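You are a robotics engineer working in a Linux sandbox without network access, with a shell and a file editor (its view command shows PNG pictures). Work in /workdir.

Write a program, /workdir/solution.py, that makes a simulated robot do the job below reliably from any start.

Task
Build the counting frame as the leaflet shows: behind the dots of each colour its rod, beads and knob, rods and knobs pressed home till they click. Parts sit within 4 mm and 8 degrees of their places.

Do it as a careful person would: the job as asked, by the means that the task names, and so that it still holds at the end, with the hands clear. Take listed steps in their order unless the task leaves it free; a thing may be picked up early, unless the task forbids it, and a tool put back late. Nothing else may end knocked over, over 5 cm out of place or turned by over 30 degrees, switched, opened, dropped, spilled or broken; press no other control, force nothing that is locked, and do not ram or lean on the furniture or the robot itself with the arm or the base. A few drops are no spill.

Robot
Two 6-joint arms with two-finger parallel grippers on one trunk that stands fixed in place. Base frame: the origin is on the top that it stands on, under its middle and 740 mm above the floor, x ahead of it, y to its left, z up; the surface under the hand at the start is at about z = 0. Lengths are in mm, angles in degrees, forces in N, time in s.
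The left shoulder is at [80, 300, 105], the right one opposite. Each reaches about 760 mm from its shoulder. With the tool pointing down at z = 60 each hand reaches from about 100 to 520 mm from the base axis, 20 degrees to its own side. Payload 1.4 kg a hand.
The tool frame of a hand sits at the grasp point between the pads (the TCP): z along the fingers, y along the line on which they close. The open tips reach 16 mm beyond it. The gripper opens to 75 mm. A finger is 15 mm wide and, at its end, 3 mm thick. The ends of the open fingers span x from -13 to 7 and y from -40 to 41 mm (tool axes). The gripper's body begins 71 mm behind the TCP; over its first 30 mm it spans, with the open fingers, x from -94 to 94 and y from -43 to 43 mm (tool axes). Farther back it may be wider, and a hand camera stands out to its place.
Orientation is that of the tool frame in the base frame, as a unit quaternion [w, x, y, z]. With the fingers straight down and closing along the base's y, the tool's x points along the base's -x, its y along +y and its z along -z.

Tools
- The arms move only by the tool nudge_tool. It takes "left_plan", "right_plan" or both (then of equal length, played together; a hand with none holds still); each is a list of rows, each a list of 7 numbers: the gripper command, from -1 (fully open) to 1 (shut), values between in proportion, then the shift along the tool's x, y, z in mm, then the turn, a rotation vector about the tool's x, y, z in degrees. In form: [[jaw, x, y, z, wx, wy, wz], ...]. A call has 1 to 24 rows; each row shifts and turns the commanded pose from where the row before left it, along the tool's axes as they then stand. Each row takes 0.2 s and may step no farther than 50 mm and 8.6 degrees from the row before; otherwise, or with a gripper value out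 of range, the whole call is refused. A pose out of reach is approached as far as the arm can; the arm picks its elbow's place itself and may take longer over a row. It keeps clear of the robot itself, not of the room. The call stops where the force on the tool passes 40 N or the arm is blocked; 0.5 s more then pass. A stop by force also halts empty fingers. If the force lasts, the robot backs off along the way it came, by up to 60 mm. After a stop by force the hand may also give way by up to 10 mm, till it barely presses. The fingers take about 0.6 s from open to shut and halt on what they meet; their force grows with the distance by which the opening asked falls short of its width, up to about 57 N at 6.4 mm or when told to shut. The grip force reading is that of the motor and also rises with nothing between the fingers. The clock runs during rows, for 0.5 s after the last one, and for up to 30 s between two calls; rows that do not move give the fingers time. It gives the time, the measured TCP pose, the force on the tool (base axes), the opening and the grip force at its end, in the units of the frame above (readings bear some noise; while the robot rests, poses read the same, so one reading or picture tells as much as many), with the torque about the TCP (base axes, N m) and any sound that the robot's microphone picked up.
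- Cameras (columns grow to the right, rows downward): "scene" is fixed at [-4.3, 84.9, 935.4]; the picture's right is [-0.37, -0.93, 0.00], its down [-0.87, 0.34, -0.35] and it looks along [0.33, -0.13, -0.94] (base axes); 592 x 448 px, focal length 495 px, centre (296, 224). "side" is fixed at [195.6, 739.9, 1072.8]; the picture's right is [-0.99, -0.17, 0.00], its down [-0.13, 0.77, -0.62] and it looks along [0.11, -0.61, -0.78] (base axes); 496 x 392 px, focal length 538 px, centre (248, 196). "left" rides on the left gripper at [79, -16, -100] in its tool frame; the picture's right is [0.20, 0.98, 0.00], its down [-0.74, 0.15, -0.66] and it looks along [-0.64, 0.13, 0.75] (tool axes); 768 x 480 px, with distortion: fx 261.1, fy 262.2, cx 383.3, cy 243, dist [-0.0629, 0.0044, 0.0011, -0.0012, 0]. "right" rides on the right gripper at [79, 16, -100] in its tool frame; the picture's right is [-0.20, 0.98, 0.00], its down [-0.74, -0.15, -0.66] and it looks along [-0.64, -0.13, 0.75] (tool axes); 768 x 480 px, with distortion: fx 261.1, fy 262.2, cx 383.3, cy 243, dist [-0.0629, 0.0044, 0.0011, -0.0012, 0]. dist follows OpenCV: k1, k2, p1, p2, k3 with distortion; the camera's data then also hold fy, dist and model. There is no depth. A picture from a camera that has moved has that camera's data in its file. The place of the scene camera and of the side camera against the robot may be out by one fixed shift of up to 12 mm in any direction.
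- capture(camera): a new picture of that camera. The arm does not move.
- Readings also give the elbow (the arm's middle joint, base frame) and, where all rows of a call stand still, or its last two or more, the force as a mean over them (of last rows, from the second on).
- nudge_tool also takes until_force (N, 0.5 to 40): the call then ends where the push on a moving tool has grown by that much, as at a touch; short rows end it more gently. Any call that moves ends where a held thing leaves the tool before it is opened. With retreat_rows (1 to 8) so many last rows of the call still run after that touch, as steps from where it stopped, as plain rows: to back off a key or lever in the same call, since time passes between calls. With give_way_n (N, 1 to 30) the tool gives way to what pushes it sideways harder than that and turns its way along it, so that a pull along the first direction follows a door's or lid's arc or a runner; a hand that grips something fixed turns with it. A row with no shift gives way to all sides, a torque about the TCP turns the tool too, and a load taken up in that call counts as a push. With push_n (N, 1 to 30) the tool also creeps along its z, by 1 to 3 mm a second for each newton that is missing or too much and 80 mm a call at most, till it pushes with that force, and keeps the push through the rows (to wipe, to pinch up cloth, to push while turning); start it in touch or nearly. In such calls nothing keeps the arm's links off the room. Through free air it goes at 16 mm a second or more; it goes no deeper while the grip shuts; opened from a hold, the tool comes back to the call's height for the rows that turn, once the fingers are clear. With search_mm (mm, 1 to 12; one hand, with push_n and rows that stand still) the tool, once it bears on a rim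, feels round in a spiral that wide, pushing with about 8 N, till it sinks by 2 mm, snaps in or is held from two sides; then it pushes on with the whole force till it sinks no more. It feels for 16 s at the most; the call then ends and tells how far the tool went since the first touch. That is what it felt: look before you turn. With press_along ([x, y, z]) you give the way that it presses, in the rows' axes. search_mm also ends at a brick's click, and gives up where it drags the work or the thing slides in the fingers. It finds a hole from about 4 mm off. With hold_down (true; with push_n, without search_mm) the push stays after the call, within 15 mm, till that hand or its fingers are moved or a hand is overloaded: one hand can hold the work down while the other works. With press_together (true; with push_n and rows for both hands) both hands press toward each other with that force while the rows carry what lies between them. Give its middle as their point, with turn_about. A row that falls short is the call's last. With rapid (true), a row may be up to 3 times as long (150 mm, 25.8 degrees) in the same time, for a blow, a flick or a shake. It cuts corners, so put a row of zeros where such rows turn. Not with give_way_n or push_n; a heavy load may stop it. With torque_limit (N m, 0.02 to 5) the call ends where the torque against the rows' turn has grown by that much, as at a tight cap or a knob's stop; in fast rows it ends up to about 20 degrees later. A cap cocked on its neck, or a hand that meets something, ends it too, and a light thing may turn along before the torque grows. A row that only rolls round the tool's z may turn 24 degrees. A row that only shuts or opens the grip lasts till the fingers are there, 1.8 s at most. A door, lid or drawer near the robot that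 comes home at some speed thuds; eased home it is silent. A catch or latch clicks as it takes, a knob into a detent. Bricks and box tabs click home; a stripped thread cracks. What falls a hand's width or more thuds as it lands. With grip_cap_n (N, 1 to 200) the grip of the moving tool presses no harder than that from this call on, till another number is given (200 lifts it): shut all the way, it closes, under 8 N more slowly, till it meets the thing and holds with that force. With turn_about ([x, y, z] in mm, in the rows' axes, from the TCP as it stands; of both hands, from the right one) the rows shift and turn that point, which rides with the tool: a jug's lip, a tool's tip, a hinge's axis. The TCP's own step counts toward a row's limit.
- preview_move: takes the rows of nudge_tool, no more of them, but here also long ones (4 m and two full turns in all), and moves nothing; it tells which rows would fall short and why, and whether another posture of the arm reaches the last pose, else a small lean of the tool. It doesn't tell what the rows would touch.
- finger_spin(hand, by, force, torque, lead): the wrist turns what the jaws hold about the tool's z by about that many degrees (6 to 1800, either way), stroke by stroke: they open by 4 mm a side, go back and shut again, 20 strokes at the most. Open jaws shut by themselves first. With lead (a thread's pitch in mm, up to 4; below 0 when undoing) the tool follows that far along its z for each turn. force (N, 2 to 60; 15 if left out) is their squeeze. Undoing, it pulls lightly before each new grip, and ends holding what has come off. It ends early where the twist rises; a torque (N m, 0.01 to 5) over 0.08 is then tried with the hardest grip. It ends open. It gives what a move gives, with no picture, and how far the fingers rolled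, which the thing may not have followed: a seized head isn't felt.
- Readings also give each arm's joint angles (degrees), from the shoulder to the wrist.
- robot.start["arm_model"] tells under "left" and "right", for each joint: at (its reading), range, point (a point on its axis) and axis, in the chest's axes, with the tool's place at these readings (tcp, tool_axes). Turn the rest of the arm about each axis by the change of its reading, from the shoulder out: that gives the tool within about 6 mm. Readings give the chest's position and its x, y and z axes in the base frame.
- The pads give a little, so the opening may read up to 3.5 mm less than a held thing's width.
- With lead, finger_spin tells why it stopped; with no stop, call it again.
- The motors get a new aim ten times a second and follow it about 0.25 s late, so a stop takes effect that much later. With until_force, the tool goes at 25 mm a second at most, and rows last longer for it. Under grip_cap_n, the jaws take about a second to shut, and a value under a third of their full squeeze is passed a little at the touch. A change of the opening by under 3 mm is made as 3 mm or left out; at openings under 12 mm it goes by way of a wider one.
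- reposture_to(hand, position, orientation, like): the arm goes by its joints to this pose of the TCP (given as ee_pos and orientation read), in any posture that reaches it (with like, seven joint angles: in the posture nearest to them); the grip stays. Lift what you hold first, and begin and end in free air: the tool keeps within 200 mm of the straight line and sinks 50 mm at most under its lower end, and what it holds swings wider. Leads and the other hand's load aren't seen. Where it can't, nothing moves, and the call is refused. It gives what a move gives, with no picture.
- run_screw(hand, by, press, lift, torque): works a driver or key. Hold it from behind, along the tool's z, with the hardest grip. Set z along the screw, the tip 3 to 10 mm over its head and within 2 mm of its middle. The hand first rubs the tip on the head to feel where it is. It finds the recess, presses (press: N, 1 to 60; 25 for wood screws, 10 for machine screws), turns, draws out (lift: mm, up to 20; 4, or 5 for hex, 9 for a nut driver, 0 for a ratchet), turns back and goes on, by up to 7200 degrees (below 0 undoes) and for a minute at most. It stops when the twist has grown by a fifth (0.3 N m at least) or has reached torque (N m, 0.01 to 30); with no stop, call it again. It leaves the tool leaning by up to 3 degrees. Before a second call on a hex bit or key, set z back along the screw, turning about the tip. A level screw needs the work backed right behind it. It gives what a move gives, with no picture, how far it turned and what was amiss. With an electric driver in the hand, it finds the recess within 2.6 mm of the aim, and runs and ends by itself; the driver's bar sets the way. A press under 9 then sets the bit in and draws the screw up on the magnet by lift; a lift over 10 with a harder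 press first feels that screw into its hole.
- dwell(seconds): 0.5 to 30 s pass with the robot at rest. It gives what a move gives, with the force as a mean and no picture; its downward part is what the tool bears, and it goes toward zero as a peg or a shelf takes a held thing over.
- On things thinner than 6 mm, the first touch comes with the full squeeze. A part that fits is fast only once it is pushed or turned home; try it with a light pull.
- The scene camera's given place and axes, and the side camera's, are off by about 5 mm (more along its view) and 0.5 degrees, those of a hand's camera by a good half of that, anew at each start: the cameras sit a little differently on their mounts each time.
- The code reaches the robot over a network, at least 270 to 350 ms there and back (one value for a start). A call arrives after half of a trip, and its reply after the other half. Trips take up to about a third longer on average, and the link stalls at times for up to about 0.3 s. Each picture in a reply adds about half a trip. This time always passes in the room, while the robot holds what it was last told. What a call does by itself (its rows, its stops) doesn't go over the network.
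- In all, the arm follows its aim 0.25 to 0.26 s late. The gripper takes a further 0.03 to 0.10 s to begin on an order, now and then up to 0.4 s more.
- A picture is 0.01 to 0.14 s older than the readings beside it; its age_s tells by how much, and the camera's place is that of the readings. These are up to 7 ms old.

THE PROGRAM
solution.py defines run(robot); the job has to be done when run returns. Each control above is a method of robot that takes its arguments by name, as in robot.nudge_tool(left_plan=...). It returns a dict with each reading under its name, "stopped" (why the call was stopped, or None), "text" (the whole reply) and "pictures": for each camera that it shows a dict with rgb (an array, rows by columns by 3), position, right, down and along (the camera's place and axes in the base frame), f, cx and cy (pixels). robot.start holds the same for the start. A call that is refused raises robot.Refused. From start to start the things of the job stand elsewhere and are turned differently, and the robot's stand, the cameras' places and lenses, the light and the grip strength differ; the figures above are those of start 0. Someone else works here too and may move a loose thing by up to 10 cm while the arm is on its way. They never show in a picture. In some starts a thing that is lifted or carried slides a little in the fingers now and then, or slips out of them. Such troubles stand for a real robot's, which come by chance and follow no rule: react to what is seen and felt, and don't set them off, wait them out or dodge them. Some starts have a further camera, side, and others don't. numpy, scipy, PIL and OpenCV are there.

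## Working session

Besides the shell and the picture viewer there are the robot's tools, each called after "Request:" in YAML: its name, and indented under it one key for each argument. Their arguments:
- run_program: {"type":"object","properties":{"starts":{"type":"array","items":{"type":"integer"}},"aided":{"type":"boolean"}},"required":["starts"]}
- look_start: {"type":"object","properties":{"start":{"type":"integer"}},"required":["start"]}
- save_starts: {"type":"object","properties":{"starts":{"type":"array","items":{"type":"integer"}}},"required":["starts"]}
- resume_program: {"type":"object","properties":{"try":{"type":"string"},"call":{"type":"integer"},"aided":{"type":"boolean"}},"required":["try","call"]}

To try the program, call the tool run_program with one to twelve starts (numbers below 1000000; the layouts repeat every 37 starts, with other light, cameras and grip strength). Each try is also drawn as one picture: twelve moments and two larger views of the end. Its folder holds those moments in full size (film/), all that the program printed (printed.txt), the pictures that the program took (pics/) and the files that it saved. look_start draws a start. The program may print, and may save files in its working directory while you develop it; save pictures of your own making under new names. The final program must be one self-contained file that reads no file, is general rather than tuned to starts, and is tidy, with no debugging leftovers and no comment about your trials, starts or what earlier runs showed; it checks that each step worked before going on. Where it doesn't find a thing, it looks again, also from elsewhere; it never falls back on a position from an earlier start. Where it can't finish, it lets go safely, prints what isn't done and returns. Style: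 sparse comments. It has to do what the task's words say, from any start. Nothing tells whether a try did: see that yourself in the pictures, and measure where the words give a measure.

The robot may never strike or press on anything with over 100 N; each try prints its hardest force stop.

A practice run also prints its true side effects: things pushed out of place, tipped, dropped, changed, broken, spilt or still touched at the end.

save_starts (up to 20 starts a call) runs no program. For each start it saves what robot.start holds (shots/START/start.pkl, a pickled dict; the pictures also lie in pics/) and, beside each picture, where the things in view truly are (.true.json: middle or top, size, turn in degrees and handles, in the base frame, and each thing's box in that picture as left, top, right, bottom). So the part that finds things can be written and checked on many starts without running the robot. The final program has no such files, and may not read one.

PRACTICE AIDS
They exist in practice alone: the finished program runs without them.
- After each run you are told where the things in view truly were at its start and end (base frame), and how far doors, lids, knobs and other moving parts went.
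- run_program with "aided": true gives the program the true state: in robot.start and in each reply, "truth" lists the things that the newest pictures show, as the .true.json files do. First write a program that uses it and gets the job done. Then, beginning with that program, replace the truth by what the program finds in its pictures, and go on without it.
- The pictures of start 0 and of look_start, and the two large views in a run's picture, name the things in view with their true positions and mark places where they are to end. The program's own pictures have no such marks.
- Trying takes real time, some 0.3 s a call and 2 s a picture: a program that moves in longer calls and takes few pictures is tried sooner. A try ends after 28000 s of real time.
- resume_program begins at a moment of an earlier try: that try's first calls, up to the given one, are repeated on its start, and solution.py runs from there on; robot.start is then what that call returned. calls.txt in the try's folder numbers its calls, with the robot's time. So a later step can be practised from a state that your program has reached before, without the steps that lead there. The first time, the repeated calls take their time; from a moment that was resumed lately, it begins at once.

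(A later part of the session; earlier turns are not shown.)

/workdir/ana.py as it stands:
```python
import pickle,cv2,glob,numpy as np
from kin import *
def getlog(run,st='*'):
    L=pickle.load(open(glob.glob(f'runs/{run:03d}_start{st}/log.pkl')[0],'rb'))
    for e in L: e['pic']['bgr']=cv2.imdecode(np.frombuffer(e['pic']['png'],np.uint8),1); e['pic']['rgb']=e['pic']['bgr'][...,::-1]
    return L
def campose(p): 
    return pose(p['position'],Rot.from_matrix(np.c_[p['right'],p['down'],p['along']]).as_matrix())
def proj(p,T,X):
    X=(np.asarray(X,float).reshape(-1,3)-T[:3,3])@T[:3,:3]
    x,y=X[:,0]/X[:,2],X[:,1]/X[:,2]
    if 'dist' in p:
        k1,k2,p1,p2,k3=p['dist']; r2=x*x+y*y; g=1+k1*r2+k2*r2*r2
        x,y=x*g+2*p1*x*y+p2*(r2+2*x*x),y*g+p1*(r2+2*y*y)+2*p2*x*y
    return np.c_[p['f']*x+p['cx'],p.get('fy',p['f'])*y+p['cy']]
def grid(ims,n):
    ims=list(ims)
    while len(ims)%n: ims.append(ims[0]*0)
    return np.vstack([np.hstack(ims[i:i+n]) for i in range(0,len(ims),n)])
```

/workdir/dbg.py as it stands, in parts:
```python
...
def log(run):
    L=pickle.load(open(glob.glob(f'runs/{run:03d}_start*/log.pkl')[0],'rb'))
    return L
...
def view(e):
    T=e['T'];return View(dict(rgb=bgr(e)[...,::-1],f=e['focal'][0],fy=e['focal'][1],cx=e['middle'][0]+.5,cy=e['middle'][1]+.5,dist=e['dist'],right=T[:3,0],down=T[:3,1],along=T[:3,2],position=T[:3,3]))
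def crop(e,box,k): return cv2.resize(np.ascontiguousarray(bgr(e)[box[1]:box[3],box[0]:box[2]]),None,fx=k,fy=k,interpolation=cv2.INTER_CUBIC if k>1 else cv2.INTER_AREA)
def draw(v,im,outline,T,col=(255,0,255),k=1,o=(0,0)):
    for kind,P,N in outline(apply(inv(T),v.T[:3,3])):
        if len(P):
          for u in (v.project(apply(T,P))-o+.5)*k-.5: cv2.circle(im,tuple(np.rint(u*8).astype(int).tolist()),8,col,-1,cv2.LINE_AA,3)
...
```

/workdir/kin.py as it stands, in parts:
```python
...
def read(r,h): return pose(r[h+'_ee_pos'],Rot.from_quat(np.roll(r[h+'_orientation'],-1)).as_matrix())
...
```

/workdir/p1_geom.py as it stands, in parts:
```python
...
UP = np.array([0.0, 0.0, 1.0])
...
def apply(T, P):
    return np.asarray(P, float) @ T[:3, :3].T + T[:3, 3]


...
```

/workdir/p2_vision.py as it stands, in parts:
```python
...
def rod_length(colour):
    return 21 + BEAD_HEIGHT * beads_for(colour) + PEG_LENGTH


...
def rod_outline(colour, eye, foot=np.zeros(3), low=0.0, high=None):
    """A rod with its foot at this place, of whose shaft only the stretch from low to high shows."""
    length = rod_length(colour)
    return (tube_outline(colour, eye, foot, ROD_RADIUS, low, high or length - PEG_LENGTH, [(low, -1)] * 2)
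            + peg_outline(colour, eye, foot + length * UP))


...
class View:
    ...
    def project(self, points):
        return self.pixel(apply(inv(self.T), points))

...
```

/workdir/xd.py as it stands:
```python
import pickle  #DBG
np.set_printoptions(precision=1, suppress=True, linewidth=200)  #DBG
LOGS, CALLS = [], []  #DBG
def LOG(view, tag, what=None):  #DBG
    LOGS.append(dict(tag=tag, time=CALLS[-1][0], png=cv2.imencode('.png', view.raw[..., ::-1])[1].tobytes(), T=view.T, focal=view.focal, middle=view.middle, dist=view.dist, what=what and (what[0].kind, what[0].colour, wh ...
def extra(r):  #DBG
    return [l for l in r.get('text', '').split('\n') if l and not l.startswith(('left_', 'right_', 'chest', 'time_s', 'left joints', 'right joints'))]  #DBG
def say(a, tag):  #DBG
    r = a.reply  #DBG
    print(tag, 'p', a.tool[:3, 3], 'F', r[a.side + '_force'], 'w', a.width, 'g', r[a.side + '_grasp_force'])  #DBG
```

Request:
run_program:
  starts: [0,1,2]

```text
start 0: the program ran to its end; ended at 2404 s after 1092 calls; force stops 0; side effects: count knob blue is still touched; picture: runs/021_start0/film.png
truly, at the start (base frame, mm): counting frame base middle [341.0, -7.0, 18.0], turned -156.0 degrees; red dough bead middle [396.0, 277.0, 22.0], turned 92.0 degrees; yellow dough bead middle [270.0, -212.0, 22.0], turned 137.0 degrees; yellow dough bead middle [249.0, 270.0, 22.0], turned -80.0 degrees; green dough bead middle [323.0, 271.0, 22.0], turned -174.0 degrees; green dough bead middle [471.0, 277.0, 22.0], turned -33.0 degrees; green dough bead middle [274.0, -290.0, 22.0], turned 106.0 degrees; blue dough bead middle [248.0, 187.0, 22.0], turned -127.0 degrees; blue dough bead middle [326.0, 188.0, 22.0], turned 14.0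 degrees; blue dough bead middle [470.0, 196.0, 22.0], turned 155.0 degrees; blue dough bead middle [397.0, 194.0, 22.0], turned -64.0 degrees; red rod middle [483.0, -276.0, 43.0], turned -90.0 degrees; red knob middle [346.0, -292.0, 20.0], turned -90.0 degrees; yellow rod middle [483.0, -180.0, 60.0], turned -90.0 degrees; yellow knob middle [413.0, -212.0, 20.0], turned -90.0 degrees; green rod middle [483.0, -324.0, 77.0], turned -90.0 degrees
truly, at the end (base frame, mm): counting frame base middle [341.0, -6.0, 18.0], turned -156.0 degrees; red dough bead middle [439.0, 30.0, 53.0], turned 82.0 degrees; yellow dough bead middle [377.0, 2.0, 53.0], turned 158.0 degrees; yellow dough bead middle [376.0, 1.0, 87.0], turned -117.0 degrees; green dough bead middle [311.0, -26.0, 121.0], turned 133.0 degrees; green dough bead middle [312.0, -28.0, 87.0], turned -98.0 degrees; green dough bead middle [312.0, -28.0, 53.0], turned 154.0 degrees; blue dough bead middle [248.0, -55.0, 53.0], turned -141.0 degrees; blue dough bead middle [248.0, -56.0, 87.0], turned -16.0 degrees; blue dough bead middle [248.0, -56.0, 121.0], turned 105.0 degrees; blue dough bead middle [248.0, -54.0, 155.0], turned -87.0 degrees; red knob middle [440.0, 29.0, 89.0], turned -30.0 degrees; yellow knob middle [376.0, 1.0, 123.0], turned 10.0 degrees; green knob middle [312.0, -27.0, 157.0], turned -59.0 degrees; blue rod middle [248.0, -55.0, 103.0], turned -50.0 degrees; blue knob middle [309.0, -306.0, 437.0], turned -90.0 degrees
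 aim -2.0 F 4.1 
  peg [ 0.2  0.3 -0. ] 4.0 10.0 board 109.0 109.0
  peg [ 0.1 -0.  -0. ] 4.0 8.0 board 108.0 108.0
  tap 15 along/side/z [ 0.9 -0.8  0.3] aim 0.5 F 5.2 
  peg [ 0.2  0.2 -0. ] 4.0 20.0 board 100.0 100.0
  peg [ 0.1  0.  -0. ] 4.0 7.0 board 106.0 107.0
  tap 16 along/side/z [-0.6  0.7  0.3] aim -0.5 F 3.1 
  peg [-0.   0.1 -0. ] 4.0 18.0 board 103.0 103.0
  peg [ 0.1  0.1 -0. ] 4.0 9.0 board 105.0 106.0
  tap 17 along/side/z [1.9 0.6 0.3] aim 1.5 F 1.6 
  peg [-0.1  0.3 -0. ] 4.0 20.0 board 98.0 98.0
  peg [ 0.3 -0.1  0. ] 4.0 8.0 board 103.0 104.0
  tap 18 along/side/z [-1.1  0.6  0.9] aim -1.5 F 3.8 
  peg [-0.1  0.3 -0. ] 4.0 18.0 board 100.0 100.0
  peg [ 0.3 -0.1  0. ] 4.0 10.0 board 101.0 101.0
  tap 19 along/side/z [ 3.2 -3.   1. ] aim 3.0 F 2.2 
  peg [ 0.3  0.2 -0. ] 6.0 20.0 board 92.0 92.0
  peg [ 0.5 -0.5  0. ] 4.0 9.0 board 99.0 100.0
  tap 20 along/side/z [-0.4  1.1  1.3] aim 0.0 F 5.3 
  peg [ 0.6  0.1 -0. ] 4.0 20.0 board 96.0 97.0
  peg [ 0.5 -0.2  0. ] 4.0 10.0 board 99.0 99.0
  tap 21 along/side/z [0.9 1.6 1.9] aim 1.0 F 4.0 
  peg [ 0.5 -0.  -0. ] 4.0 20.0 board 92.0 93.0
  peg [ 0.8 -0.4  0. ] 4.0 10.0 board 98.0 98.0
  tap 22 along/side/z [-0.6 -2.9  2.1] aim -1.0 F 5.6 
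  peg [ 0.6 -0.3  0. ] 6.0 20.0 board 92.0 92.0
  peg [ 0.5 -0.   0. ] 4.0 10.0 board 98.0 98.0
  tap 23 along/side/z [ 0.9 -0.2  2. ] aim 2.0 F 3.6 
  peg [ 0.4 -0.1  0. ] 6.0 20.0 board 92.0 92.0
  peg [ 0.3 -0.2  0. ] 4.0 9.0 board 98.0 98.0
  tap 24 along/side/z [-2.3  0.7  2. ] aim -2.0 F 2.0 
  peg [ 0.6 -0.1  0. ] 5.0 18.0 board 96.0 96.0
  peg [ 0.7 -0.2  0. ] 4.0 10.0 board 96.0 96.0
  tap 25 along/side/z [0.7 0.6 2.4] aim 0.5 F 3.5 
  peg [0.5 0.1 0. ] 5.0 20.0 board 88.0 88.0
  peg [ 0.4 -0.1  0. ] 4.0 10.0 board 95.0 96.0
  tap 26 along/side/z [-0.8  0.   2.3] aim -0.5 F 6.0 
  peg [ 0.6 -0.3  0. ] 6.0 20.0 board 90.0 90.0
  peg [ 0.5 -0.1  0. ] 4.0 10.0 board 94.0 95.0
  tap 27 along/side/z [2.1 0.3 2.4] aim 1.5 F 5.4 
  peg [ 0.8 -0.3  0. ] 6.0 20.0 board 87.0 87.0
  peg [-0.1  0.3 -0. ] 2.0 10.0 board 94.0 94.0
  tap 28 along/side/z [-0.8  0.8  1.2] aim -1.5 F 4.5 
  peg [-0.1  0.1 -0. ] 4.0 20.0 board 89.0 89.0
  peg [-0.7  0.1  0. ] 2.0 10.0 board 93.0 93.0
  tap 29 along/side/z [ 2.9  0.3 -0.1] aim 3.0 F 6.4 
  peg [-0.1  0.2 -0. ] 2.0 18.0 board 86.0 87.0
TROUBLE the blue knob does not find its way in 2324.4 412
stock 0 [] rest [] [  85.6 -440.   583.1]
.
.
.
.
.
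.
.
.
.
.
.
.
.
.
.
.
.
.
.
.
.
.
.
.
.
.
.
.
.
.
.
.
.
.
.
.
.
.
.
.

start 1: the program ran to its end; ended at 1213 s after 510 calls; force stops 2, the hardest at 41 N; side effects: count rod blue is still touched; picture: runs/021_start1/film.png
truly, at the start (base frame, mm): counting frame base middle [303.0, -15.0, 18.0], turned 178.0 degrees; red dough bead middle [402.0, 251.0, 22.0], turned 81.0 degrees; yellow dough bead middle [241.0, -227.0, 22.0], turned 150.0 degrees; yellow dough bead middle [257.0, 271.0, 22.0], turned -91.0 degrees; green dough bead middle [329.0, 258.0, 22.0], turned 175.0 degrees; green dough bead middle [476.0, 238.0, 22.0], turned -44.0 degrees; green dough bead middle [263.0, -303.0, 22.0], turned 119.0 degrees; blue dough bead middle [240.0, 190.0, 22.0], turned -138.0 degrees; blue dough bead middle [317.0, 176.0, 22.0], turned 3.0 degrees; blue dough bead middle [460.0, 157.0, 22.0], turned 144.0 degrees; blue dough bead middle [388.0, 169.0, 22.0], turned -75.0 degrees; red rod middle [463.0, -240.0, 43.0], turned -77.0 degrees; red knob middle [333.0, -287.0, 20.0], turned -77.0 degrees; yellow rod middle [441.0, -146.0, 60.0], turned -77.0 degrees; yellow knob middle [380.0, -194.0, 20.0], turned -77.0 degrees; green rod middle [474.0, -287.0, 77.0], turned -77.0 degrees
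truly, at the end (base frame, mm): counting frame base middle [304.0, -13.0, 18.0], turned 177.0 degrees; red dough bead middle [402.0, 251.0, 22.0], turned 81.0 degrees; yellow dough bead middle [241.0, -227.0, 22.0], turned 150.0 degrees; yellow dough bead middle [257.0, 271.0, 22.0], turned -91.0 degrees; green dough bead middle [329.0, 258.0, 22.0], turned 175.0 degrees; green dough bead middle [476.0, 238.0, 22.0], turned -44.0 degrees; green dough bead middle [263.0, -303.0, 22.0], turned 119.0 degrees; blue dough bead middle [240.0, 190.0, 22.0], turned -138.0 degrees; blue dough bead middle [317.0, 176.0, 22.0], turned 3.0 degrees; blue dough bead middle [460.0, 157.0, 22.0], turned 144.0 degrees; blue dough bead middle [388.0, 169.0, 22.0], turned -75.0 degrees; red rod middle [463.0, -240.0, 43.0], turned -77.0 degrees; red knob middle [333.0, -287.0, 20.0], turned -77.0 degrees; yellow rod middle [441.0, -146.0, 60.0], turned -77.0 degrees; yellow knob middle [380.0, -194.0, 20.0], turned -77.0 degrees; green rod middle [474.0, -287.0, 77.0], turned -77.0 degrees
ss 5 p [222.2 -13.2 148.8] F [0.2, 1.0, 9.1] w 10.9 g 58.9
   !! 1107.0 ['stops so far: 1, the hardest at 41 N']
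  press 9 p [223.2 -12.6 151.4] F [0.3, 0.2, 12.2] w 10.9 g 59.0
   !! 1109.3 ['stops so far: 1, the hardest at 41 N']
  press 13 p [224.2 -11.9 153.6] F [-0.8, -2.7, 14.4] w 10.9 g 59.1
   !! 1111.6 ['stops so far: 1, the hardest at 41 N']
  press 17 p [225.2 -11.6 153.6] F [-0.6, -1.6, 18.9] w 10.9 g 58.8
   !! 1113.9 ['stops so far: 1, the hardest at 41 N']
  press 22 p [224.7 -12.4 152.4] F [-0.1, -1.9, 24.2] w 10.9 g 59.1
   !! 1116.1 ['stops so far: 1, the hardest at 41 N']
  press 27 p [225.1 -11.4 155.2] F [-0.7, -3.6, 30.7] w 10.9 g 58.7
   !! 1118.4 ['stops so far: 1, the hardest at 41 N']
  press 32 p [226.3 -10.6 158.2] F [-1.2, -3.8, 34.7] w 10.9 g 58.9
   !! 1120.2 ['stops so far: 2, the hardest at 41 N', 'stopped in row 5 (right hand): the force on the tool passed its limit at 40 N (the readings are from after the stop); the commanded pose is now the measured one']
   !! 1122.2 ['stops so far: 2, the hardest at 41 N']
TROUBLE the right arm was stopped: stopped in row 5 (right hand): the force on the tool passed its limit at 40 N (the readings are from after the stop); the commanded pose is now the measured one 1122.2 179
   !! 1129.1 ['stops so far: 2, the hardest at 41 N']
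   !! 1132.0 ['stops so far: 2, the hardest at 41 N']
   !! 1135.7 ['stops so far: 2, the hardest at 41 N']
   !! 1139.8 ['stops so far: 2, the hardest at 41 N']
   !! 1148.1 ['stops so far: 2, the hardest at 41 N']
   !! 1149.4 ['stops so far: 2, the hardest at 41 N']
   !! 1155.8 ['stops so far: 2, the hardest at 41 N']
   !! 1159.8 ['stops so far: 2, the hardest at 41 N']
   !! 1166.1 ['stops so far: 2, the hardest at 41 N']
   !! 1170.2 ['stops so far: 2, the hardest at 41 N']
   !! 1176.5 ['stops so far: 2, the hardest at 41 N']
   !! 1182.4 ['stops so far: 2, the hardest at 41 N']
   !! 1184.5 ['stops so far: 2, the hardest at 41 N']
   !! 1191.0 ['stops so far: 2, the hardest at 41 N']
   !! 1196.7 ['stops so far: 2, the hardest at 41 N']
   !! 1201.8 ['stops so far: 2, the hardest at 41 N']
stock 17 [('yellow rod', 0.5), ('red rod', 0.1)] rest [('blue bead', 0.5), ('blue bead', 0.4), ('green bead', 0.3), ('yellow knob', 0.3), ('red knob', 0.3)] [ 498.9 -458.   531.5]
   !! 1212.0 ['stops so far: 2, the hardest at 41 N']
   !! 1213.2 ['stops so far: 2, the hardest at 41 N']
.
.
.
.
.
.
.
.
.
.
.
.
.
.
.
.
.
.
.
.
.
.
.
.
.
.
.
.
.
.
.
.
.
.
.
.
.
.
.
.

start 2: the program ran to its end; ended at 677 s after 241 calls; force stops 2, the hardest at 64 N; side effects: count base is still touched; count rod blue is still touched; picture: runs/021_start2/film.png
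truly, at the start (base frame, mm): counting frame base middle [263.0, -59.0, 18.0], turned 164.0 degrees; red dough bead middle [370.0, 247.0, 22.0], turned 86.0 degrees; yellow dough bead middle [264.0, -256.0, 22.0], turned 130.0 degrees; yellow dough bead middle [224.0, 254.0, 22.0], turned -86.0 degrees; green dough bead middle [297.0, 247.0, 22.0], turned -180.0 degrees; green dough bead middle [445.0, 239.0, 22.0], turned -39.0 degrees; green dough bead middle [259.0, -335.0, 22.0], turned 99.0 degrees; blue dough bead middle [214.0, 172.0, 22.0], turned -133.0 degrees; blue dough bead middle [292.0, 164.0, 22.0], turned 8.0 degrees; blue dough bead middle [436.0, 158.0, 22.0], turned 149.0 degrees; blue dough bead middle [363.0, 164.0, 22.0], turned -70.0 degrees; red rod middle [468.0, -344.0, 43.0], turned -97.0 degrees; red knob middle [330.0, -344.0, 20.0], turned -97.0 degrees; yellow rod middle [479.0, -249.0, 60.0], turned -97.0 degrees; yellow knob middle [406.0, -273.0, 20.0], turned -97.0 degrees; green rod middle [462.0, -392.0, 77.0], turned -97.0 degrees
truly, at the end (base frame, mm): counting frame base middle [160.0, -337.0, 152.0], turned 90.0 degrees; red dough bead middle [370.0, 247.0, 22.0], turned 86.0 degrees; yellow dough bead middle [224.0, 254.0, 22.0], turned -86.0 degrees; green dough bead middle [297.0, 247.0, 22.0], turned -180.0 degrees; green dough bead middle [445.0, 239.0, 22.0], turned -39.0 degrees; blue dough bead middle [214.0, 172.0, 22.0], turned -133.0 degrees; blue dough bead middle [292.0, 164.0, 22.0], turned 8.0 degrees; blue dough bead middle [436.0, 158.0, 22.0], turned 149.0 degrees; blue dough bead middle [363.0, 164.0, 22.0], turned -70.0 degrees; red rod middle [407.0, -374.0, 43.0], turned -79.0 degrees; yellow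 rod middle [408.0, -278.0, 60.0], turned -104.0 degrees; yellow knob middle [347.0, -350.0, 20.0], turned 10.0 degrees; green rod middle [408.0, -422.0, 77.0], turned -79.0 degrees; blue rod middle [170.0, -209.0, 194.0], turned -63.0 degrees; blue knob middle [328.0, -389.0, 20.0], turned 171.0 degrees; rod tray middle [298.0, -350.0, 19.0], turned -90.0 degrees
ht hand out of reach, approached as far as the arm can: row 4 (row 4: joint 4 at its end (1 is at the shoulder); short by 3.0 mm and 2.0 degrees)', 'stops so far: 2, the hardest at 64 N']
   !! 633.2 ['right hand out of reach, approached as far as the arm can: row 1 (row 1: joint 4 at its end (1 is at the shoulder); short by 8.0 mm and 2.0 degrees)', 'stops so far: 2, the hardest at 64 N']
   !! 639.0 ['stops so far: 2, the hardest at 64 N']
   !! 640.2 ['stops so far: 2, the hardest at 64 N']
   !! 646.6 ['stops so far: 2, the hardest at 64 N']
   !! 650.3 ['stops so far: 2, the hardest at 64 N']
   !! 655.4 ['stops so far: 2, the hardest at 64 N']
   !! 661.6 ['stops so far: 2, the hardest at 64 N']
   !! 663.9 ['right hand out of reach, approached as far as the arm can: row 6 (row 6: joint 4 at its end (1 is at the shoulder); short by 2.0 mm and 4.0 degrees)', 'stops so far: 2, the hardest at 64 N']
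   !! 665.6 ['stops so far: 2, the hardest at 64 N']
   !! 666.6 ['right hand out of reach, approached as far as the arm can: row 1 (row 1: joint 4 at its end (1 is at the shoulder); short by 8.0 mm and 2.0 degrees)', 'stops so far: 2, the hardest at 64 N']
   !! 667.7 ['right hand out of reach, approached as far as the arm can: row 1 (row 1: joint 4 at its end (1 is at the shoulder); short by 6.0 mm and 5.0 degrees)', 'stops so far: 2, the hardest at 64 N']
   !! 669.4 ['right hand out of reach, approached as far as the arm can: row 1 (row 1: joint 4 at its end (1 is at the shoulder); short by 8.0 mm and 3.0 degrees)', 'stops so far: 2, the hardest at 64 N']
   !! 671.0 ['right hand out of reach, approached as far as the arm can: row 1 (row 1: joint 4 at its end (1 is at the shoulder); short by 9.0 mm and 1.0 degrees)', 'stops so far: 2, the hardest at 64 N']
stock 14 [('green rod', 0.5), ('yellow rod', 0.4), ('red rod', 0.2), ('red knob', 0.1), ('yellow knob', 0.7), ('blue knob', 0.8)] rest [('red bead', 0.9), ('green bead', 0.7), ('green bead', 0.4)] [ 552.3 -459.5  605.2]
   !! 675.4 ['right hand out of reach, approached as far as the arm can: row 1 (row 1: joint 4 at its end (1 is at the shoulder); short by 7.0 mm and 2.0 degrees)', 'stops so far: 2, the hardest at 64 N']
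   !! 676.5 ['right hand out of reach, approached as far as the arm can: row 1 (row 1: joint 4 at its end (1 is at the shoulder); short by 7.0 mm and 2.0 degrees)', 'stops so far: 2, the hardest at 64 N']
.
.
.
.
.
.
.
.
.
.
.
.
.
.
.
.
.
.
.
.
.
.
.
.
.
.
.
.
.
.
.
.
.
.
.
.
.
.
.
.
```

```bash
cd /workdir && grep -v '^\.$\|peg\|seen' runs/021_start0/printed.txt | cut -c1-150 | awk '/== blue knob/{exit} {print}' | grep -v press | tail -n +22
```

```text
shut [13.7 -0.1 49.5] p [ 494.5 -170.4   59.9] F [-2.4, -0.7, -0.2] w 10.5 g 56.8
  held [ 1.3 -0.  -1.2] 1.7754162169216392
  hover [-2.  -0.9 15.1]
  hover [ 0.  -1.2  6.1]
  tap 0 along/side/z [ 0.3  0.4 -1.4] aim 0.0 F 0.1 
  tap 1 along/side/z [3.3 0.2 0.7] aim 1.0 F -0.2 
  tap 2 along/side/z [-3.5  0.2  0.6] aim -1.0 F 2.5 
  tap 3 along/side/z [-0.2 -0.4 -0.5] aim 2.0 F -0.4 
  tap 4 along/side/z [ 3.  -0.2 -4.4] aim -2.0 F 1.4 IN
   !! 498.4 ['heard: snap']
  home [ 1.5  2.8 -0.7]
== red rod right burden 2 tilt 20  502.6 [ 497.5 -268.3    9. ]
shut [18.7  0.3 43.4] p [ 497.9 -268.3   56.2] F [-0.4, 1.6, 0.4] w 10.5 g 56.9
  held [3.1 0.1 1.8] 2.7044913303790654
  hover [-2.2 -3.  14.8]
  hover [0.7 1.9 9.1]
  tap 0 along/side/z [ 1.8  0.  -2.7] aim 0.0 F 4.2 
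  tap 1 along/side/z [ 3.5 -0.2 -4.3] aim 1.0 F 0.4 IN
   !! 574.2 ['heard: snap']
  home [ 2.1  3.1 -2.3]
== red bead left burden 4 tilt 20  579.0 [395.6 286.5  22. ]
shut [ 0.7 -0.2  1.8] p [391.3 283.5  25.1] F [-0.2, -0.4, 1.6] w 37.4 g 4.8
  held [-0.3 -0.1 -0.6] 2.5705290851687287e-05
  hover [-1.8 -0.  14.4]
  hover [ 0.5 -0.9  6.9]
  down [-2.7 -0.2  5.5] p [445.3  37.6  61.3] F [0.9, -1.2, 3.2] w 37.5 g 4.9
== yellow bead right burden 7 tilt 20  633.7 [ 281.7 -205.7   22. ]
shut [-0.1 -0.4  1.7] p [ 278.  -207.    26.4] F [0.0, -0.2, 2.1] w 37.8 g 3.3
  held [ 0.3  0.3 -1.4] 3.7941417944744875e-05
  hover [ 0.   0.2 15.2]
  hover [0.2 1.7 5.6]
  down [-0.5  0.1  1.4] p [383.7   7.8  61.9] F [-1.1, -1.2, 1.2] w 37.6 g 2.8
== yellow bead left burden 5 tilt 20  694.5 [249.4 277.6  22. ]
shut [ 1.3 -0.3  0.4] p [246.8 273.4  24. ] F [1.4, -0.7, 1.9] w 37.5 g 3.0
  held [ 0.2 -0.4 -1. ] 3.2999283815089256e-05
  hover [-2.7 -0.6 15. ]
  hover [ 1.1 -0.1  4.6]
  down [-1.1 -0.5  5.2] p [385.2   8.7  94.4] F [0.0, -1.8, 1.8] w 37.4 g 2.3
== green bead right burden 6 tilt 20  759.2 [ 286.4 -283.5   22. ]
shut [1.2 0.5 3.1] p [ 283.2 -286.5   27.7] F [0.9, 1.5, 1.2] w 34.9 g 6.1
  held [-0.2  0.5 -2.1] 4.5702926493091865e-05
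  hover [-1.9 -0.9 13.9]
  hover [0.1 0.5 6.9]
  down [-1.9 -1.6  2.6] p [319.9 -22.2  98. ] F [-1.4, 0.3, 1.4] w 36.4 g 3.6
== green bead left burden 10 tilt 20  822.8 [470.9 287.6  22. ]
shut [ 0.5 -0.2  2.5] p [465.7 285.   23.6] F [-1.4, 0.9, 0.3] w 37.8 g 3.7
  held [-1.6 -0.1 -1.5] 1.9949746433082432e-05
  hover [-0.2  0.2 14.2]
  hover [ 0.2 -0.7  5.9]
  down [-2.   1.6  8.2] p [319.4 -19.3 104.3] F [2.3, -1.7, 1.6] w 37.4 g 7.2
== green bead left burden 10 tilt 20  886.2 [320.4 276.8  22. ]
shut [-1.  -0.1  1.3] p [318.1 276.2  24.8] F [0.1, 1.0, 0.0] w 35.5 g 5.0
  held [ 0.4 -0.5 -0.3] 2.554856071751709e-05
  hover [ 0.6  0.2 15.8]
  hover [ 0.8 -0.2  3.6]
  down [-1.9  1.7 10.2] p [319.4 -19.4 135.8] F [0.4, 0.3, 1.5] w 36.8 g 3.5
== blue bead right burden 5 tilt 25  943.5 [247.2 192.9  22. ]
shut [ 2.4 -0.   2.4] p [251.9 190.1  28.2] F [0.7, 2.1, 3.1] w 34.0 g 5.9
  held [ 0.3  0.5 -0.7] 3.123800976305964e-05
  hover [ 0.5 -1.8 11.8]
  hover [ 1.1 -0.1  7.2]
  down [1.8 2.8 4.8] p [260.1 -46.2 134.1] F [1.6, 2.1, 1.4] w 34.4 g 1.9
   !! 1005.0 ['heard: thud']
== blue bead left burden 6 tilt 25  1005.0 [325.1 194.2  22. ]
shut [0.1 0.9 0.8] p [324.  193.5  24.9] F [3.1, -2.1, 0.3] w 37.4 g 4.1
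  held [ 0.1 -0.3 -0.1] 2.1666962526809245e-05
  hover [-1.3  1.2 14.2]
  hover [0.6 0.1 4.1]
  down [-1.2  0.5  1.2] p [257.8 -49.4 130.6] F [4.1, -7.4, 3.9] w 36.3 g 4.7
== blue bead left burden 6 tilt 25  1070.6 [471.2 206.2  22. ]
shut [0.8 0.4 1.3] p [467.6 203.2  25.4] F [1.8, -0.1, 0.1] w 35.2 g 5.4
  held [ 0.5 -0.5 -0.4] 3.119540750237152e-05
  hover [-1.4  1.8 12.5]
  hover [-0.3  0.4  8.1]
  down [-1.8  0.2  7.5] p [257.9 -50.6 137.7] F [0.2, -1.2, 1.9] w 36.8 g 3.3
== blue bead left burden 5 tilt 25  1134.0 [397.9 203.8  22. ]
shut [1.4 0.3 1.5] p [394.4 202.2  22.9] F [-1.4, 1.2, 1.1] w 35.9 g 4.5
  held [-1.4 -0.5 -2.7] 4.0394284157657494e-05
  hover [-2.4  3.5 15. ]
  hover [ 0.1 -1.   8.6]
  down [-1.8  2.1  8.1] p [257.3 -48.1 166.7] F [-0.2, 0.6, 2.8] w 36.3 g 3.5
== red knob right burden 7 tilt 25  1188.9 [ 358.8 -283.8   19.6]
shut [2.  0.2 3. ] p [ 354.  -284.8   25.3] F [2.2, 0.5, 3.2] w 27.9 g 57.3
  held [-0.2  0.5  0.2] 1.0426168146539401e-10
  hover [-1.9  1.3 15.7]
  hover [-1.2  0.9  3.8]
  tap 0 along/side/z [1.7 0.6 1.1] aim 0.0 F 3.6 
  tap 1 along/side/z [ 3.  -0.1  1.3] aim 1.0 F 1.3 
  tap 2 along/side/z [-4.  -1.1  0.4] aim -1.0 F 4.5 
  tap 3 along/side/z [6.  0.6 0.6] aim 2.0 F 0.7 
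  tap 4 along/side/z [-7.2  0.2 -5.8] aim -2.0 F 1.1 IN
   !! 1280.7 ['heard: snap']
  home [-5.4 -6.3 -4.6]
== yellow knob right burden 6 tilt 20  1285.6 [ 425.1 -204.1   19.6]
TROUBLE the yellow knob is not where it was 1298.0 156
stock 3 [] rest [('green rod', 0.5), ('red knob', 0.3)] [  90.1 -440.   533.2]
== yellow knob right burden 7 tilt 20  1359.9 [ 401.2 -241.8   19.6]
shut [ 0.7 -0.1  2.9] p [ 400.  -235.1   24.9] F [3.5, 0.4, 0.5] w 27.6 g 57.2
  held [-0.7  0.4  1.4] 6.739379122803749e-10
  hover [-2.1 -0.8 17.6]
  hover [1.3 0.7 4.6]
  tap 0 along/side/z [-0.9 -1.1  2.4] aim 0.0 F 3.8 
  tap 1 along/side/z [2.4 0.4 1.2] aim 1.0 F 4.0 
  tap 2 along/side/z [-2.9  0.5  2.4] aim -1.0 F -1.1 
  tap 3 along/side/z [3.  0.4 1.2] aim 2.0 F 3.8 
  tap 4 along/side/z [-2.5 -0.3  2.2] aim -2.0 F 0.7 
  tap 5 along/side/z [0.6 0.6 1.5] aim 0.5 F 1.0 
  tap 6 along/side/z [-0.4 -0.2  1.6] aim -0.5 F 2.0 
  tap 7 along/side/z [2.5 0.4 0.9] aim 1.5 F 1.2 
  tap 8 along/side/z [-3.5 -0.6  0.1] aim -1.5 F 2.6 
  tap 9 along/side/z [3.  1.  0.8] aim 3.0 F -0.3 
  tap 10 along/side/z [-0.6  0.1  1.1] aim 0.0 F 3.0 
  tap 11 along/side/z [-0.4  0.2  1.1] aim 1.0 F 1.0 
  tap 12 along/side/z [-1.6  0.4  0.2] aim -1.0 F 0.0 
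  tap 13 along/side/z [ 2.7 -0.1  0.8] aim 2.0 F 0.6 
  tap 14 along/side/z [-1.5 -0.3 -1.2] aim -2.0 F 0.1 
  tap 15 along/side/z [ 1.  -0.4 -0.2] aim 0.5 F -1.3 
  tap 16 along/side/z [ 0.5 -0.4 -0.3] aim -0.5 F -2.0 
  tap 17 along/side/z [ 1.9 -0.2  0.2] aim 1.5 F -1.7 
  tap 18 along/side/z [ 2.6 -0.3  3.6] aim -1.5 F 0.8 
  tap 19 along/side/z [ 4.3 -0.3  2.1] aim 3.0 F 1.4 
  tap 20 along/side/z [-4.  -0.3  1.8] aim 0.0 F 7.9 
  tap 21 along/side/z [-1.6  0.  -1.9] aim 1.0 F 1.5 
TROUBLE the yellow knob does not sit in the hand as it should 1548.8 218
stock 3 [('yellow knob', 0.3)] rest [('red knob', 0.3)] [ 613.8 -440.   583.1]
  hover [ 1.2  0.7 17. ]
  hover [1.1 1.3 4.9]
  tap 0 along/side/z [-1.4  0.5  1.7] aim 0.0 F -0.4 
  tap 1 along/side/z [0.5 0.1 1. ] aim 1.0 F 4.8 
  tap 2 along/side/z [-1.8 -0.8  0.5] aim -1.0 F -0.7 
  tap 3 along/side/z [1.9 0.2 0. ] aim 2.0 F 2.8 
  tap 4 along/side/z [-2.7  0.5 -0.4] aim -2.0 F 2.8 
  tap 5 along/side/z [ 1.8 -0.2  0.2] aim 0.5 F 4.6 
  tap 6 along/side/z [ 0.1 -0.7  0.3] aim -0.5 F 4.9 
  tap 7 along/side/z [1.5 0.6 0.2] aim 1.5 F 1.6 
  tap 8 along/side/z [-3.9 -0.3 -2.6] aim -1.5 F 0.9 
  tap 9 along/side/z [ 4.7 -0.6  0.2] aim 3.0 F 2.8 
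  tap 10 along/side/z [-0.4  0.9  0.1] aim 0.0 F 1.8 
  tap 11 along/side/z [-0.3  0.4  0.1] aim 1.0 F 3.4 
  tap 12 along/side/z [-2.   0.2 -1. ] aim -1.0 F 0.4 
  tap 13 along/side/z [0.9 0.8 0. ] aim 2.0 F -0.6 
  tap 14 along/side/z [-1.7  0.  -1.9] aim -2.0 F 1.1 
  tap 15 along/side/z [-0.6 -0.5 -0.3] aim 0.5 F 2.1 
  tap 16 along/side/z [-3.  -0.3 -4.6] aim -0.5 F -0.6 IN
   !! 1751.3 ['heard: snap']
  home [-2.8 -4.   0.2]
== green knob right burden 5 tilt 20  1755.4 [ 356.4 -209.5   19.6]
shut [-0.  -0.3  3.6] p [ 360.  -207.7   22.7] F [0.5, -1.0, 2.2] w 27.6 g 56.9
  held [ 1.9 -0.2 -0.3] 9.444822422026166e-10
  hover [ 0.1 -1.8 15.7]
  hover [0.7 0.4 8.8]
  tap 0 along/side/z [ 2.3 -0.1 -8.6] aim 0.0 F -4.1 IN
   !! 1805.5 ['heard: snap']
  home [ 0.7  1.3 -2.4]
```

```bash
cd /workdir && grep -v '^\.$\|stops so far: ., the hardest at .. N.\]$' runs/021_start1/printed.txt | cut -c1-170 | head -64; echo; grep -v '^\.$\|^   !! [0-9.]* \[.stops so far: ., the hardest at .. N.\]$' runs/021_start2/printed.txt | cut -c1-200 | head -40
```

```text
left 133 5 right 108 9 board [-14.7   6.4   0.1] res [ 7.9  5.4  9.6  1.9  7.5 14.9 11.2 10.2 39.9]
stock 18 [('red rod', 0.3), ('blue bead', 0.8)] rest [('blue bead', 0.6), ('blue bead', 0.6), ('blue bead', 0.6), ('yellow bead', 0.5), ('green bead', 0.5), ('blue bead',
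right 178 4 left 189 9 board [ -1.6 -10.5   0.7] res [ 1.4  3.4  4.5  1.8  0.8  6.8  6.4  4.9 52.6  5.8  3.8  2.1  3.1  4.5  2.9  1.9  0.7  2.2]
== blue rod right burden 0 tilt 20  321.7 [ 468.8 -202.7    9. ]
  seen [-2.2 13.9  0. ] 0.93 0.69 [ 0.2 -0.9]
  seen [ 2.2 -0.8  0.1] 0.9 0.97 [-1.9 -0.8]
shut [ 38.3   0.5 113.7] p [ 465.7 -191.3  129.1] F [-3.0, -0.7, -0.1] w 10.5 g 59.5
  held [-4.4  1.  -0.9] 1.7599275928871527
  hover [ 3.6  0.6 12.4]
  hover [2.6 2.  7. ]
  tap 0 along/side/z [2.7 0.4 2. ] aim 0.0 F 1.8 
  tap 1 along/side/z [ 1.8 -0.8  1.9] aim 1.0 F 3.2 
  tap 2 along/side/z [-3.7  0.2  1.9] aim -1.0 F 2.4 
  tap 3 along/side/z [-1.1  0.1  1.8] aim 2.0 F 2.1 
  tap 4 along/side/z [-4.3 -0.2  3. ] aim -2.0 F 1.5 
  tap 5 along/side/z [-1.3 -0.1  1.8] aim 0.5 F 1.5 
  tap 6 along/side/z [1.9 0.1 1.9] aim -0.5 F 2.5 
  tap 7 along/side/z [ 2.4  0.3 -0.3] aim 1.5 F -2.1 
  tap 8 along/side/z [ 2.1 -0.3  3.4] aim -1.5 F 0.1 
  tap 9 along/side/z [-1.4 -0.1  2.8] aim 3.0 F -1.9 
  tap 10 along/side/z [ 0.8 -0.2  3.3] aim 0.0 F 0.1 
  tap 11 along/side/z [1.3 0.5 3.3] aim 1.0 F 3.7 
  tap 12 along/side/z [-5.8 -0.5  2.2] aim -1.0 F 1.2 
  tap 13 along/side/z [ 5.6  0.4 -3.5] aim 2.0 F -0.3 
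  tap 14 along/side/z [ 6.1  0.6 -2.3] aim -2.0 F 1.0 
  tap 15 along/side/z [-4.1 -1.2  1.8] aim 0.5 F 4.8 
  tap 16 along/side/z [-2.3 -0.4  1.9] aim -0.5 F 2.4 
  tap 17 along/side/z [1.5 0.5 1.6] aim 1.5 F 2.6 
  tap 18 along/side/z [-0.1 -0.2  1.9] aim -1.5 F 2.4 
  tap 19 along/side/z [-9.  -1.2  3.6] aim 3.0 F 2.6 
  tap 20 along/side/z [0.5 0.3 1.5] aim 0.0 F 1.7 
  tap 21 along/side/z [-0.9 -0.2  1.3] aim 1.0 F 3.5 
  tap 22 along/side/z [2.1 0.1 0.8] aim -1.0 F 2.3 
  tap 23 along/side/z [ 0.5 -0.3  2.7] aim 2.0 F 3.9 
  tap 24 along/side/z [4.9 0.  1.2] aim -2.0 F 2.7 
  tap 25 along/side/z [-1.5 -1.   2. ] aim 0.5 F 4.1 
  tap 26 along/side/z [-5.1 -1.3  2.2] aim -0.5 F 4.4 
  tap 27 along/side/z [-8.7 -1.7  2.4] aim 1.5 F 5.6 
  tap 28 along/side/z [-2.7 -0.8  1.7] aim -1.5 F 5.2 
  tap 29 along/side/z [ 3.7  0.6 -2.7] aim 3.0 F 0.3 
TROUBLE the blue rod does not find its way in 581.0 75
stock 17 [] rest [('yellow knob', 0.7), ('blue bead', 0.5), ('blue bead', 0.5), ('blue bead', 0.5), ('green bead', 0.3)] [ 360.8 -458.   531.5]
  hover [ 0.2  2.3 13.9]
  hover [0.7 1.1 6.3]
  tap 0 along/side/z [ 0.9 -0.4  1.7] aim 0.0 F 4.7 
  tap 1 along/side/z [ 0.9 -0.3  1.5] aim 1.0 F 1.2 
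  tap 2 along/side/z [-0.2 -0.6  1.7] aim -1.0 F 2.6 
  tap 3 along/side/z [-0.1 -0.2  1.5] aim 2.0 F 1.7 
  tap 4 along/side/z [-0.7 -0.2  1.5] aim -2.0 F 2.6 
  tap 5 along/side/z [ 0.1 -0.   1.4] aim 0.5 F 3.7 
  tap 6 along/side/z [-0.3  0.3  1.5] aim -0.5 F 2.2 
  tap 7 along/side/z [1.  0.3 1.3] aim 1.5 F 4.0 
  tap 8 along/side/z [-1.4 -0.1  1.6] aim -1.5 F 1.9 
  tap 9 along/side/z [0.4 0.9 1.5] aim 3.0 F 2.3 
  tap 10 along/side/z [-0.3  0.2  1.4] aim 0.0 F 3.6 
  tap 11 along/side/z [0.3 0.6 1.4] aim 1.0 F 2.8 
  tap 12 along/side/z [0.  0.1 1.5] aim -1.0 F 0.9 
  tap 13 along/side/z [2.8 0.4 0.3] aim 2.0 F 2.0 
  tap 14 along/side/z [ 2.7 -0.2  0.4] aim -2.0 F 3.4 
  tap 15 along/side/z [ 2.8 -0.2  0.4] aim 0.5 F 1.6 
  tap 16 along/side/z [ 1.7 -0.1  0.8] aim -0.5 F 3.2 
  tap 17 along/side/z [-0.1  0.1  1.1] aim 1.5 F 3.1 
  tap 18 along/side/z [-0.9 -0.1  1.2] aim -1.5 F 3.4 
  tap 19 along/side/z [1.3 0.6 0.7] aim 3.0 F 2.6 

left 115 5 right 86 10 board [ -2.8 -10.1   3.1] res [1.3 3.4 1.  2.2 1.4 2.7 6.1 2.  2.2 3. ]
stock 18 [('red rod', 0.7)] rest [('red bead', 0.9), ('green bead', 0.7), ('green rod', 0.4), ('yellow bead', 0.4), ('green bead', 0.4), ('blue bead', 0.4), ('blue bead', 0.4)] [ 351.4 -437.   512.2]
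right 168 5 left 158 10 board [ 3.9  4.4 -0.3] res [3.3 3.6 3.5 2.4 2.8 2.5 8.3 1.2 3.  3.1 0.9 0.5 2.2 2.4 9.1 1.8 3.2 1.6 2.2 1.1]
== blue rod right burden 0 tilt 20  299.6 [ 476.6 -282.5    9. ]
  seen [-7.9 -0.1 -0.2] 0.93 1.0 [-1.3  0.7]
  seen [ 0.2  0.1 -0.3] 0.91 1.0 [-2.   0.8]
shut [ 36.5  -2.1 111.8] p [ 463.5 -281.9  126.3] F [4.2, 0.7, 1.5] w 10.6 g 51.0
  held [-0.4  1.   0.4] 0.2854754105617047
  hover [-0.9 -1.4 13.4]
  hover [0.4 1.6 7.1]
  tap 0 along/side/z [0.9 0.2 4.9] aim 0.0 F 5.4 
  tap 1 along/side/z [1.1 0.1 4.3] aim 1.0 F 4.3 
  tap 2 along/side/z [ 1.4 -0.2 -4.7] aim -1.0 F -2.3 IN
  press 5 p [152.7 -27.1 155. ] F [0.1, 1.7, 13.1] w 10.6 g 50.9
  press 9 p [153.1 -25.5 157.8] F [-0.4, 0.3, 16.5] w 10.6 g 51.1
  press 13 p [154.  -23.1 161.2] F [-0.8, -0.7, 19.8] w 10.6 g 50.9
  press 17 p [154.1 -23.1 158.6] F [-0.7, 0.6, 24.4] w 10.6 g 50.8
  press 22 p [154.9 -20.  163.1] F [-1.9, -0.7, 27.0] w 10.6 g 50.8
   !! 378.6 ['heard: snap', 'stops so far: 1, the hardest at 40 N', 'stopped in row 6 (right hand): the force on the tool passed its limit at 40 N (the readings are from after the stop); the commanded
TROUBLE the right arm was stopped: stopped in row 6 (right hand): the force on the tool passed its limit at 40 N (the readings are from after the stop); the commanded pose is now the measured one 380.
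stock 17 [('green rod', 0.8), ('yellow rod', 0.5), ('red rod', 0.5), ('red bead', 0.9), ('red knob', 0.9), ('yellow knob', 0.8), ('green knob', 0.8)] rest [('green bead', 0.5), ('green knob', 0.5), ('
TROUBLE the board is not where it was 472.0 30
stock 17 [('green rod', 0.7), ('red rod', 0.4), ('yellow bead', 0.6), ('green bead', 0.7), ('yellow knob', 0.9), ('green knob', 0.8)] rest [('green bead', 0.7), ('yellow knob', 0.6), ('yellow bead', 0
   !! 547.9 ['stops so far: 2, the hardest at 64 N', 'stopped in row 24 (right hand): the force on the tool passed its limit at 64 N (the readings are from after the stop); the commanded pose is now t
TROUBLE the right arm was stopped: stopped in row 24 (right hand): the force on the tool passed its limit at 64 N (the readings are from after the stop); the commanded pose is now the measured one 547
   !! 551.6 ['right hand out of reach, approached as far as the arm can: row 1 (row 1: joint 4 at its end (1 is at the shoulder); short by 8.0 mm and 4.0 degrees)', 'stops so far: 2, the hardest at 64
   !! 552.7 ['right hand out of reach, approached as far as the arm can: row 1 (row 1: joint 4 at its end (1 is at the shoulder); short by 8.0 mm and 2.0 degrees)', 'stops so far: 2, the hardest at 64
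   !! 556.7 ['right hand out of reach, approached as far as the arm can: row 4 (row 4: joint 4 at its end (1 is at the shoulder); short by 3.0 mm and 2.0 degrees)', 'stops so far: 2, the hardest at 64
   !! 557.8 ['right hand out of reach, approached as far as the arm can: row 1 (row 1: joint 4 at its end (1 is at the shoulder); short by 8.0 mm and 2.0 degrees)', 'stops so far: 2, the hardest at 64
   !! 600.8 ['right hand out of reach, approached as far as the arm can: row 1 (row 1: joint 4 at its end (1 is at the shoulder); short by 4.0 mm and 3.0 degrees)', 'stops so far: 2, the hardest at 64
   !! 602.5 ['right hand out of reach, approached as far as the arm can: row 1 (row 1: joint 4 at its end (1 is at the shoulder); short by 6.0 mm and 2.0 degrees)', 'stops so far: 2, the hardest at 64
   !! 603.6 ['right hand out of reach, approached as far as the arm can: row 1 (row 1: joint 4 at its end (1 is at the shoulder); short by 7.0 mm and 2.0 degrees)', 'stops so far: 2, the hardest at 64
   !! 604.7 ['right hand out of reach, approached as far as the arm can: row 1 (row 1: joint 4 at its end (1 is at the shoulder); short by 6.0 mm and 6.0 degrees)', 'stops so far: 2, the hardest at 64
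   !! 606.4 ['right hand out of reach, approached as far as the arm can: row 1 (row 1: joint 4 at its end (1 is at the shoulder); short by 7.0 mm and 1.0 degrees)', 'stops so far: 2, the hardest at 64
   !! 607.4 ['right hand out of reach, approached as far as the arm can: row 1 (row 1: joint 4 at its end (1 is at the shoulder); short by 11.0 mm and 6.0 degrees)', 'stops so far: 2, the hardest at 6
stock 13 [('blue rod', 0.5), ('green rod', 0.5), ('yellow rod', 0.4), ('red knob', 0.1), ('yellow knob', 0.8), ('blue knob', 0.8)] rest [('blue bead', 2.6), ('yellow bead', 0.9), ('red bead', 0.9), ('
== blue rod left burden 0 tilt 15  607.4 [176.  179.5   9. ]
   !! 613.0 ['right hand out of reach, approached as far as the arm can: row 1 (row 1: joint 4 at its end (1 is at the shoulder); short by 7.0 mm and 2.0 degrees)', 'stops so far: 2, the hardest at 64
   !! 614.1 ['right hand out of reach, approached as far as the arm can: row 1 (row 1: joint 4 at its end (1 is at the shoulder); short by 8.0 mm and 2.0 degrees)', 'stops so far: 2, the hardest at 64
TROUBLE the blue rod is not where it was 619.4 49
```

```bash
cd /workdir && for s in 0 1 2; do ls -l --time-style=full-iso runs/021_start$s/pics | sed -n '2p;$p' | awk '{print $7,$9}'; ls -l --time-style=full-iso runs/021_start$s/log.pkl | awk '{print $7}'; done; sed -i "s|def log(run):|def log(run,s='*'):|; s|_start\*/log.pkl|_start{s}/log.pkl|" dbg.py; cat > /tmp/a.py <<'E'
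exec(open('dbg.py').read())
L=log(21,1)
idx=[i for i,e in enumerate(L) if e['tag'].startswith('held')]
print(idx[:8])
ims=[]
i0=idx[0]
for n,i in [('h1',i0+2),('h2',i0+3)]+[('tap%d'%t,i0+4+2*t) for t in (0,1,2,3,5,7,10,13,14,29)]:
    e=L[i];v=view(e);T=e['what'][2];foot=-(rod_length('blue')-50)*UP
    c=v.project(apply(T,foot)[None])[0].astype(int);o=c-[24,24];k=8
    im=crop(e,(o[0],o[1],o[0]+48,o[1]+48),k)
    draw(v,im,lambda eye: rod_outline('blue',eye,foot,0,100),T,k=k,o=o)
    cv2.putText(im,n,(4,16),0,.6,(255,0,255),2);ims.append(im)
cv2.imwrite('v/a.png',grid(ims,4))
E
python3 /tmp/a.py
```

```text
00:00:00.000000000 000_left.json
00:00:00.000000000 997_left.png
07:22:26.325441054
00:00:00.000000000 000_left.json
00:00:00.000000000 563_right.png
06:47:57.613353799
00:00:00.000000000 000_left.json
00:00:00.000000000 282_right.png
06:39:30.181332396
[11, 12, 13, 14, 15, 16, 17, 18]
```

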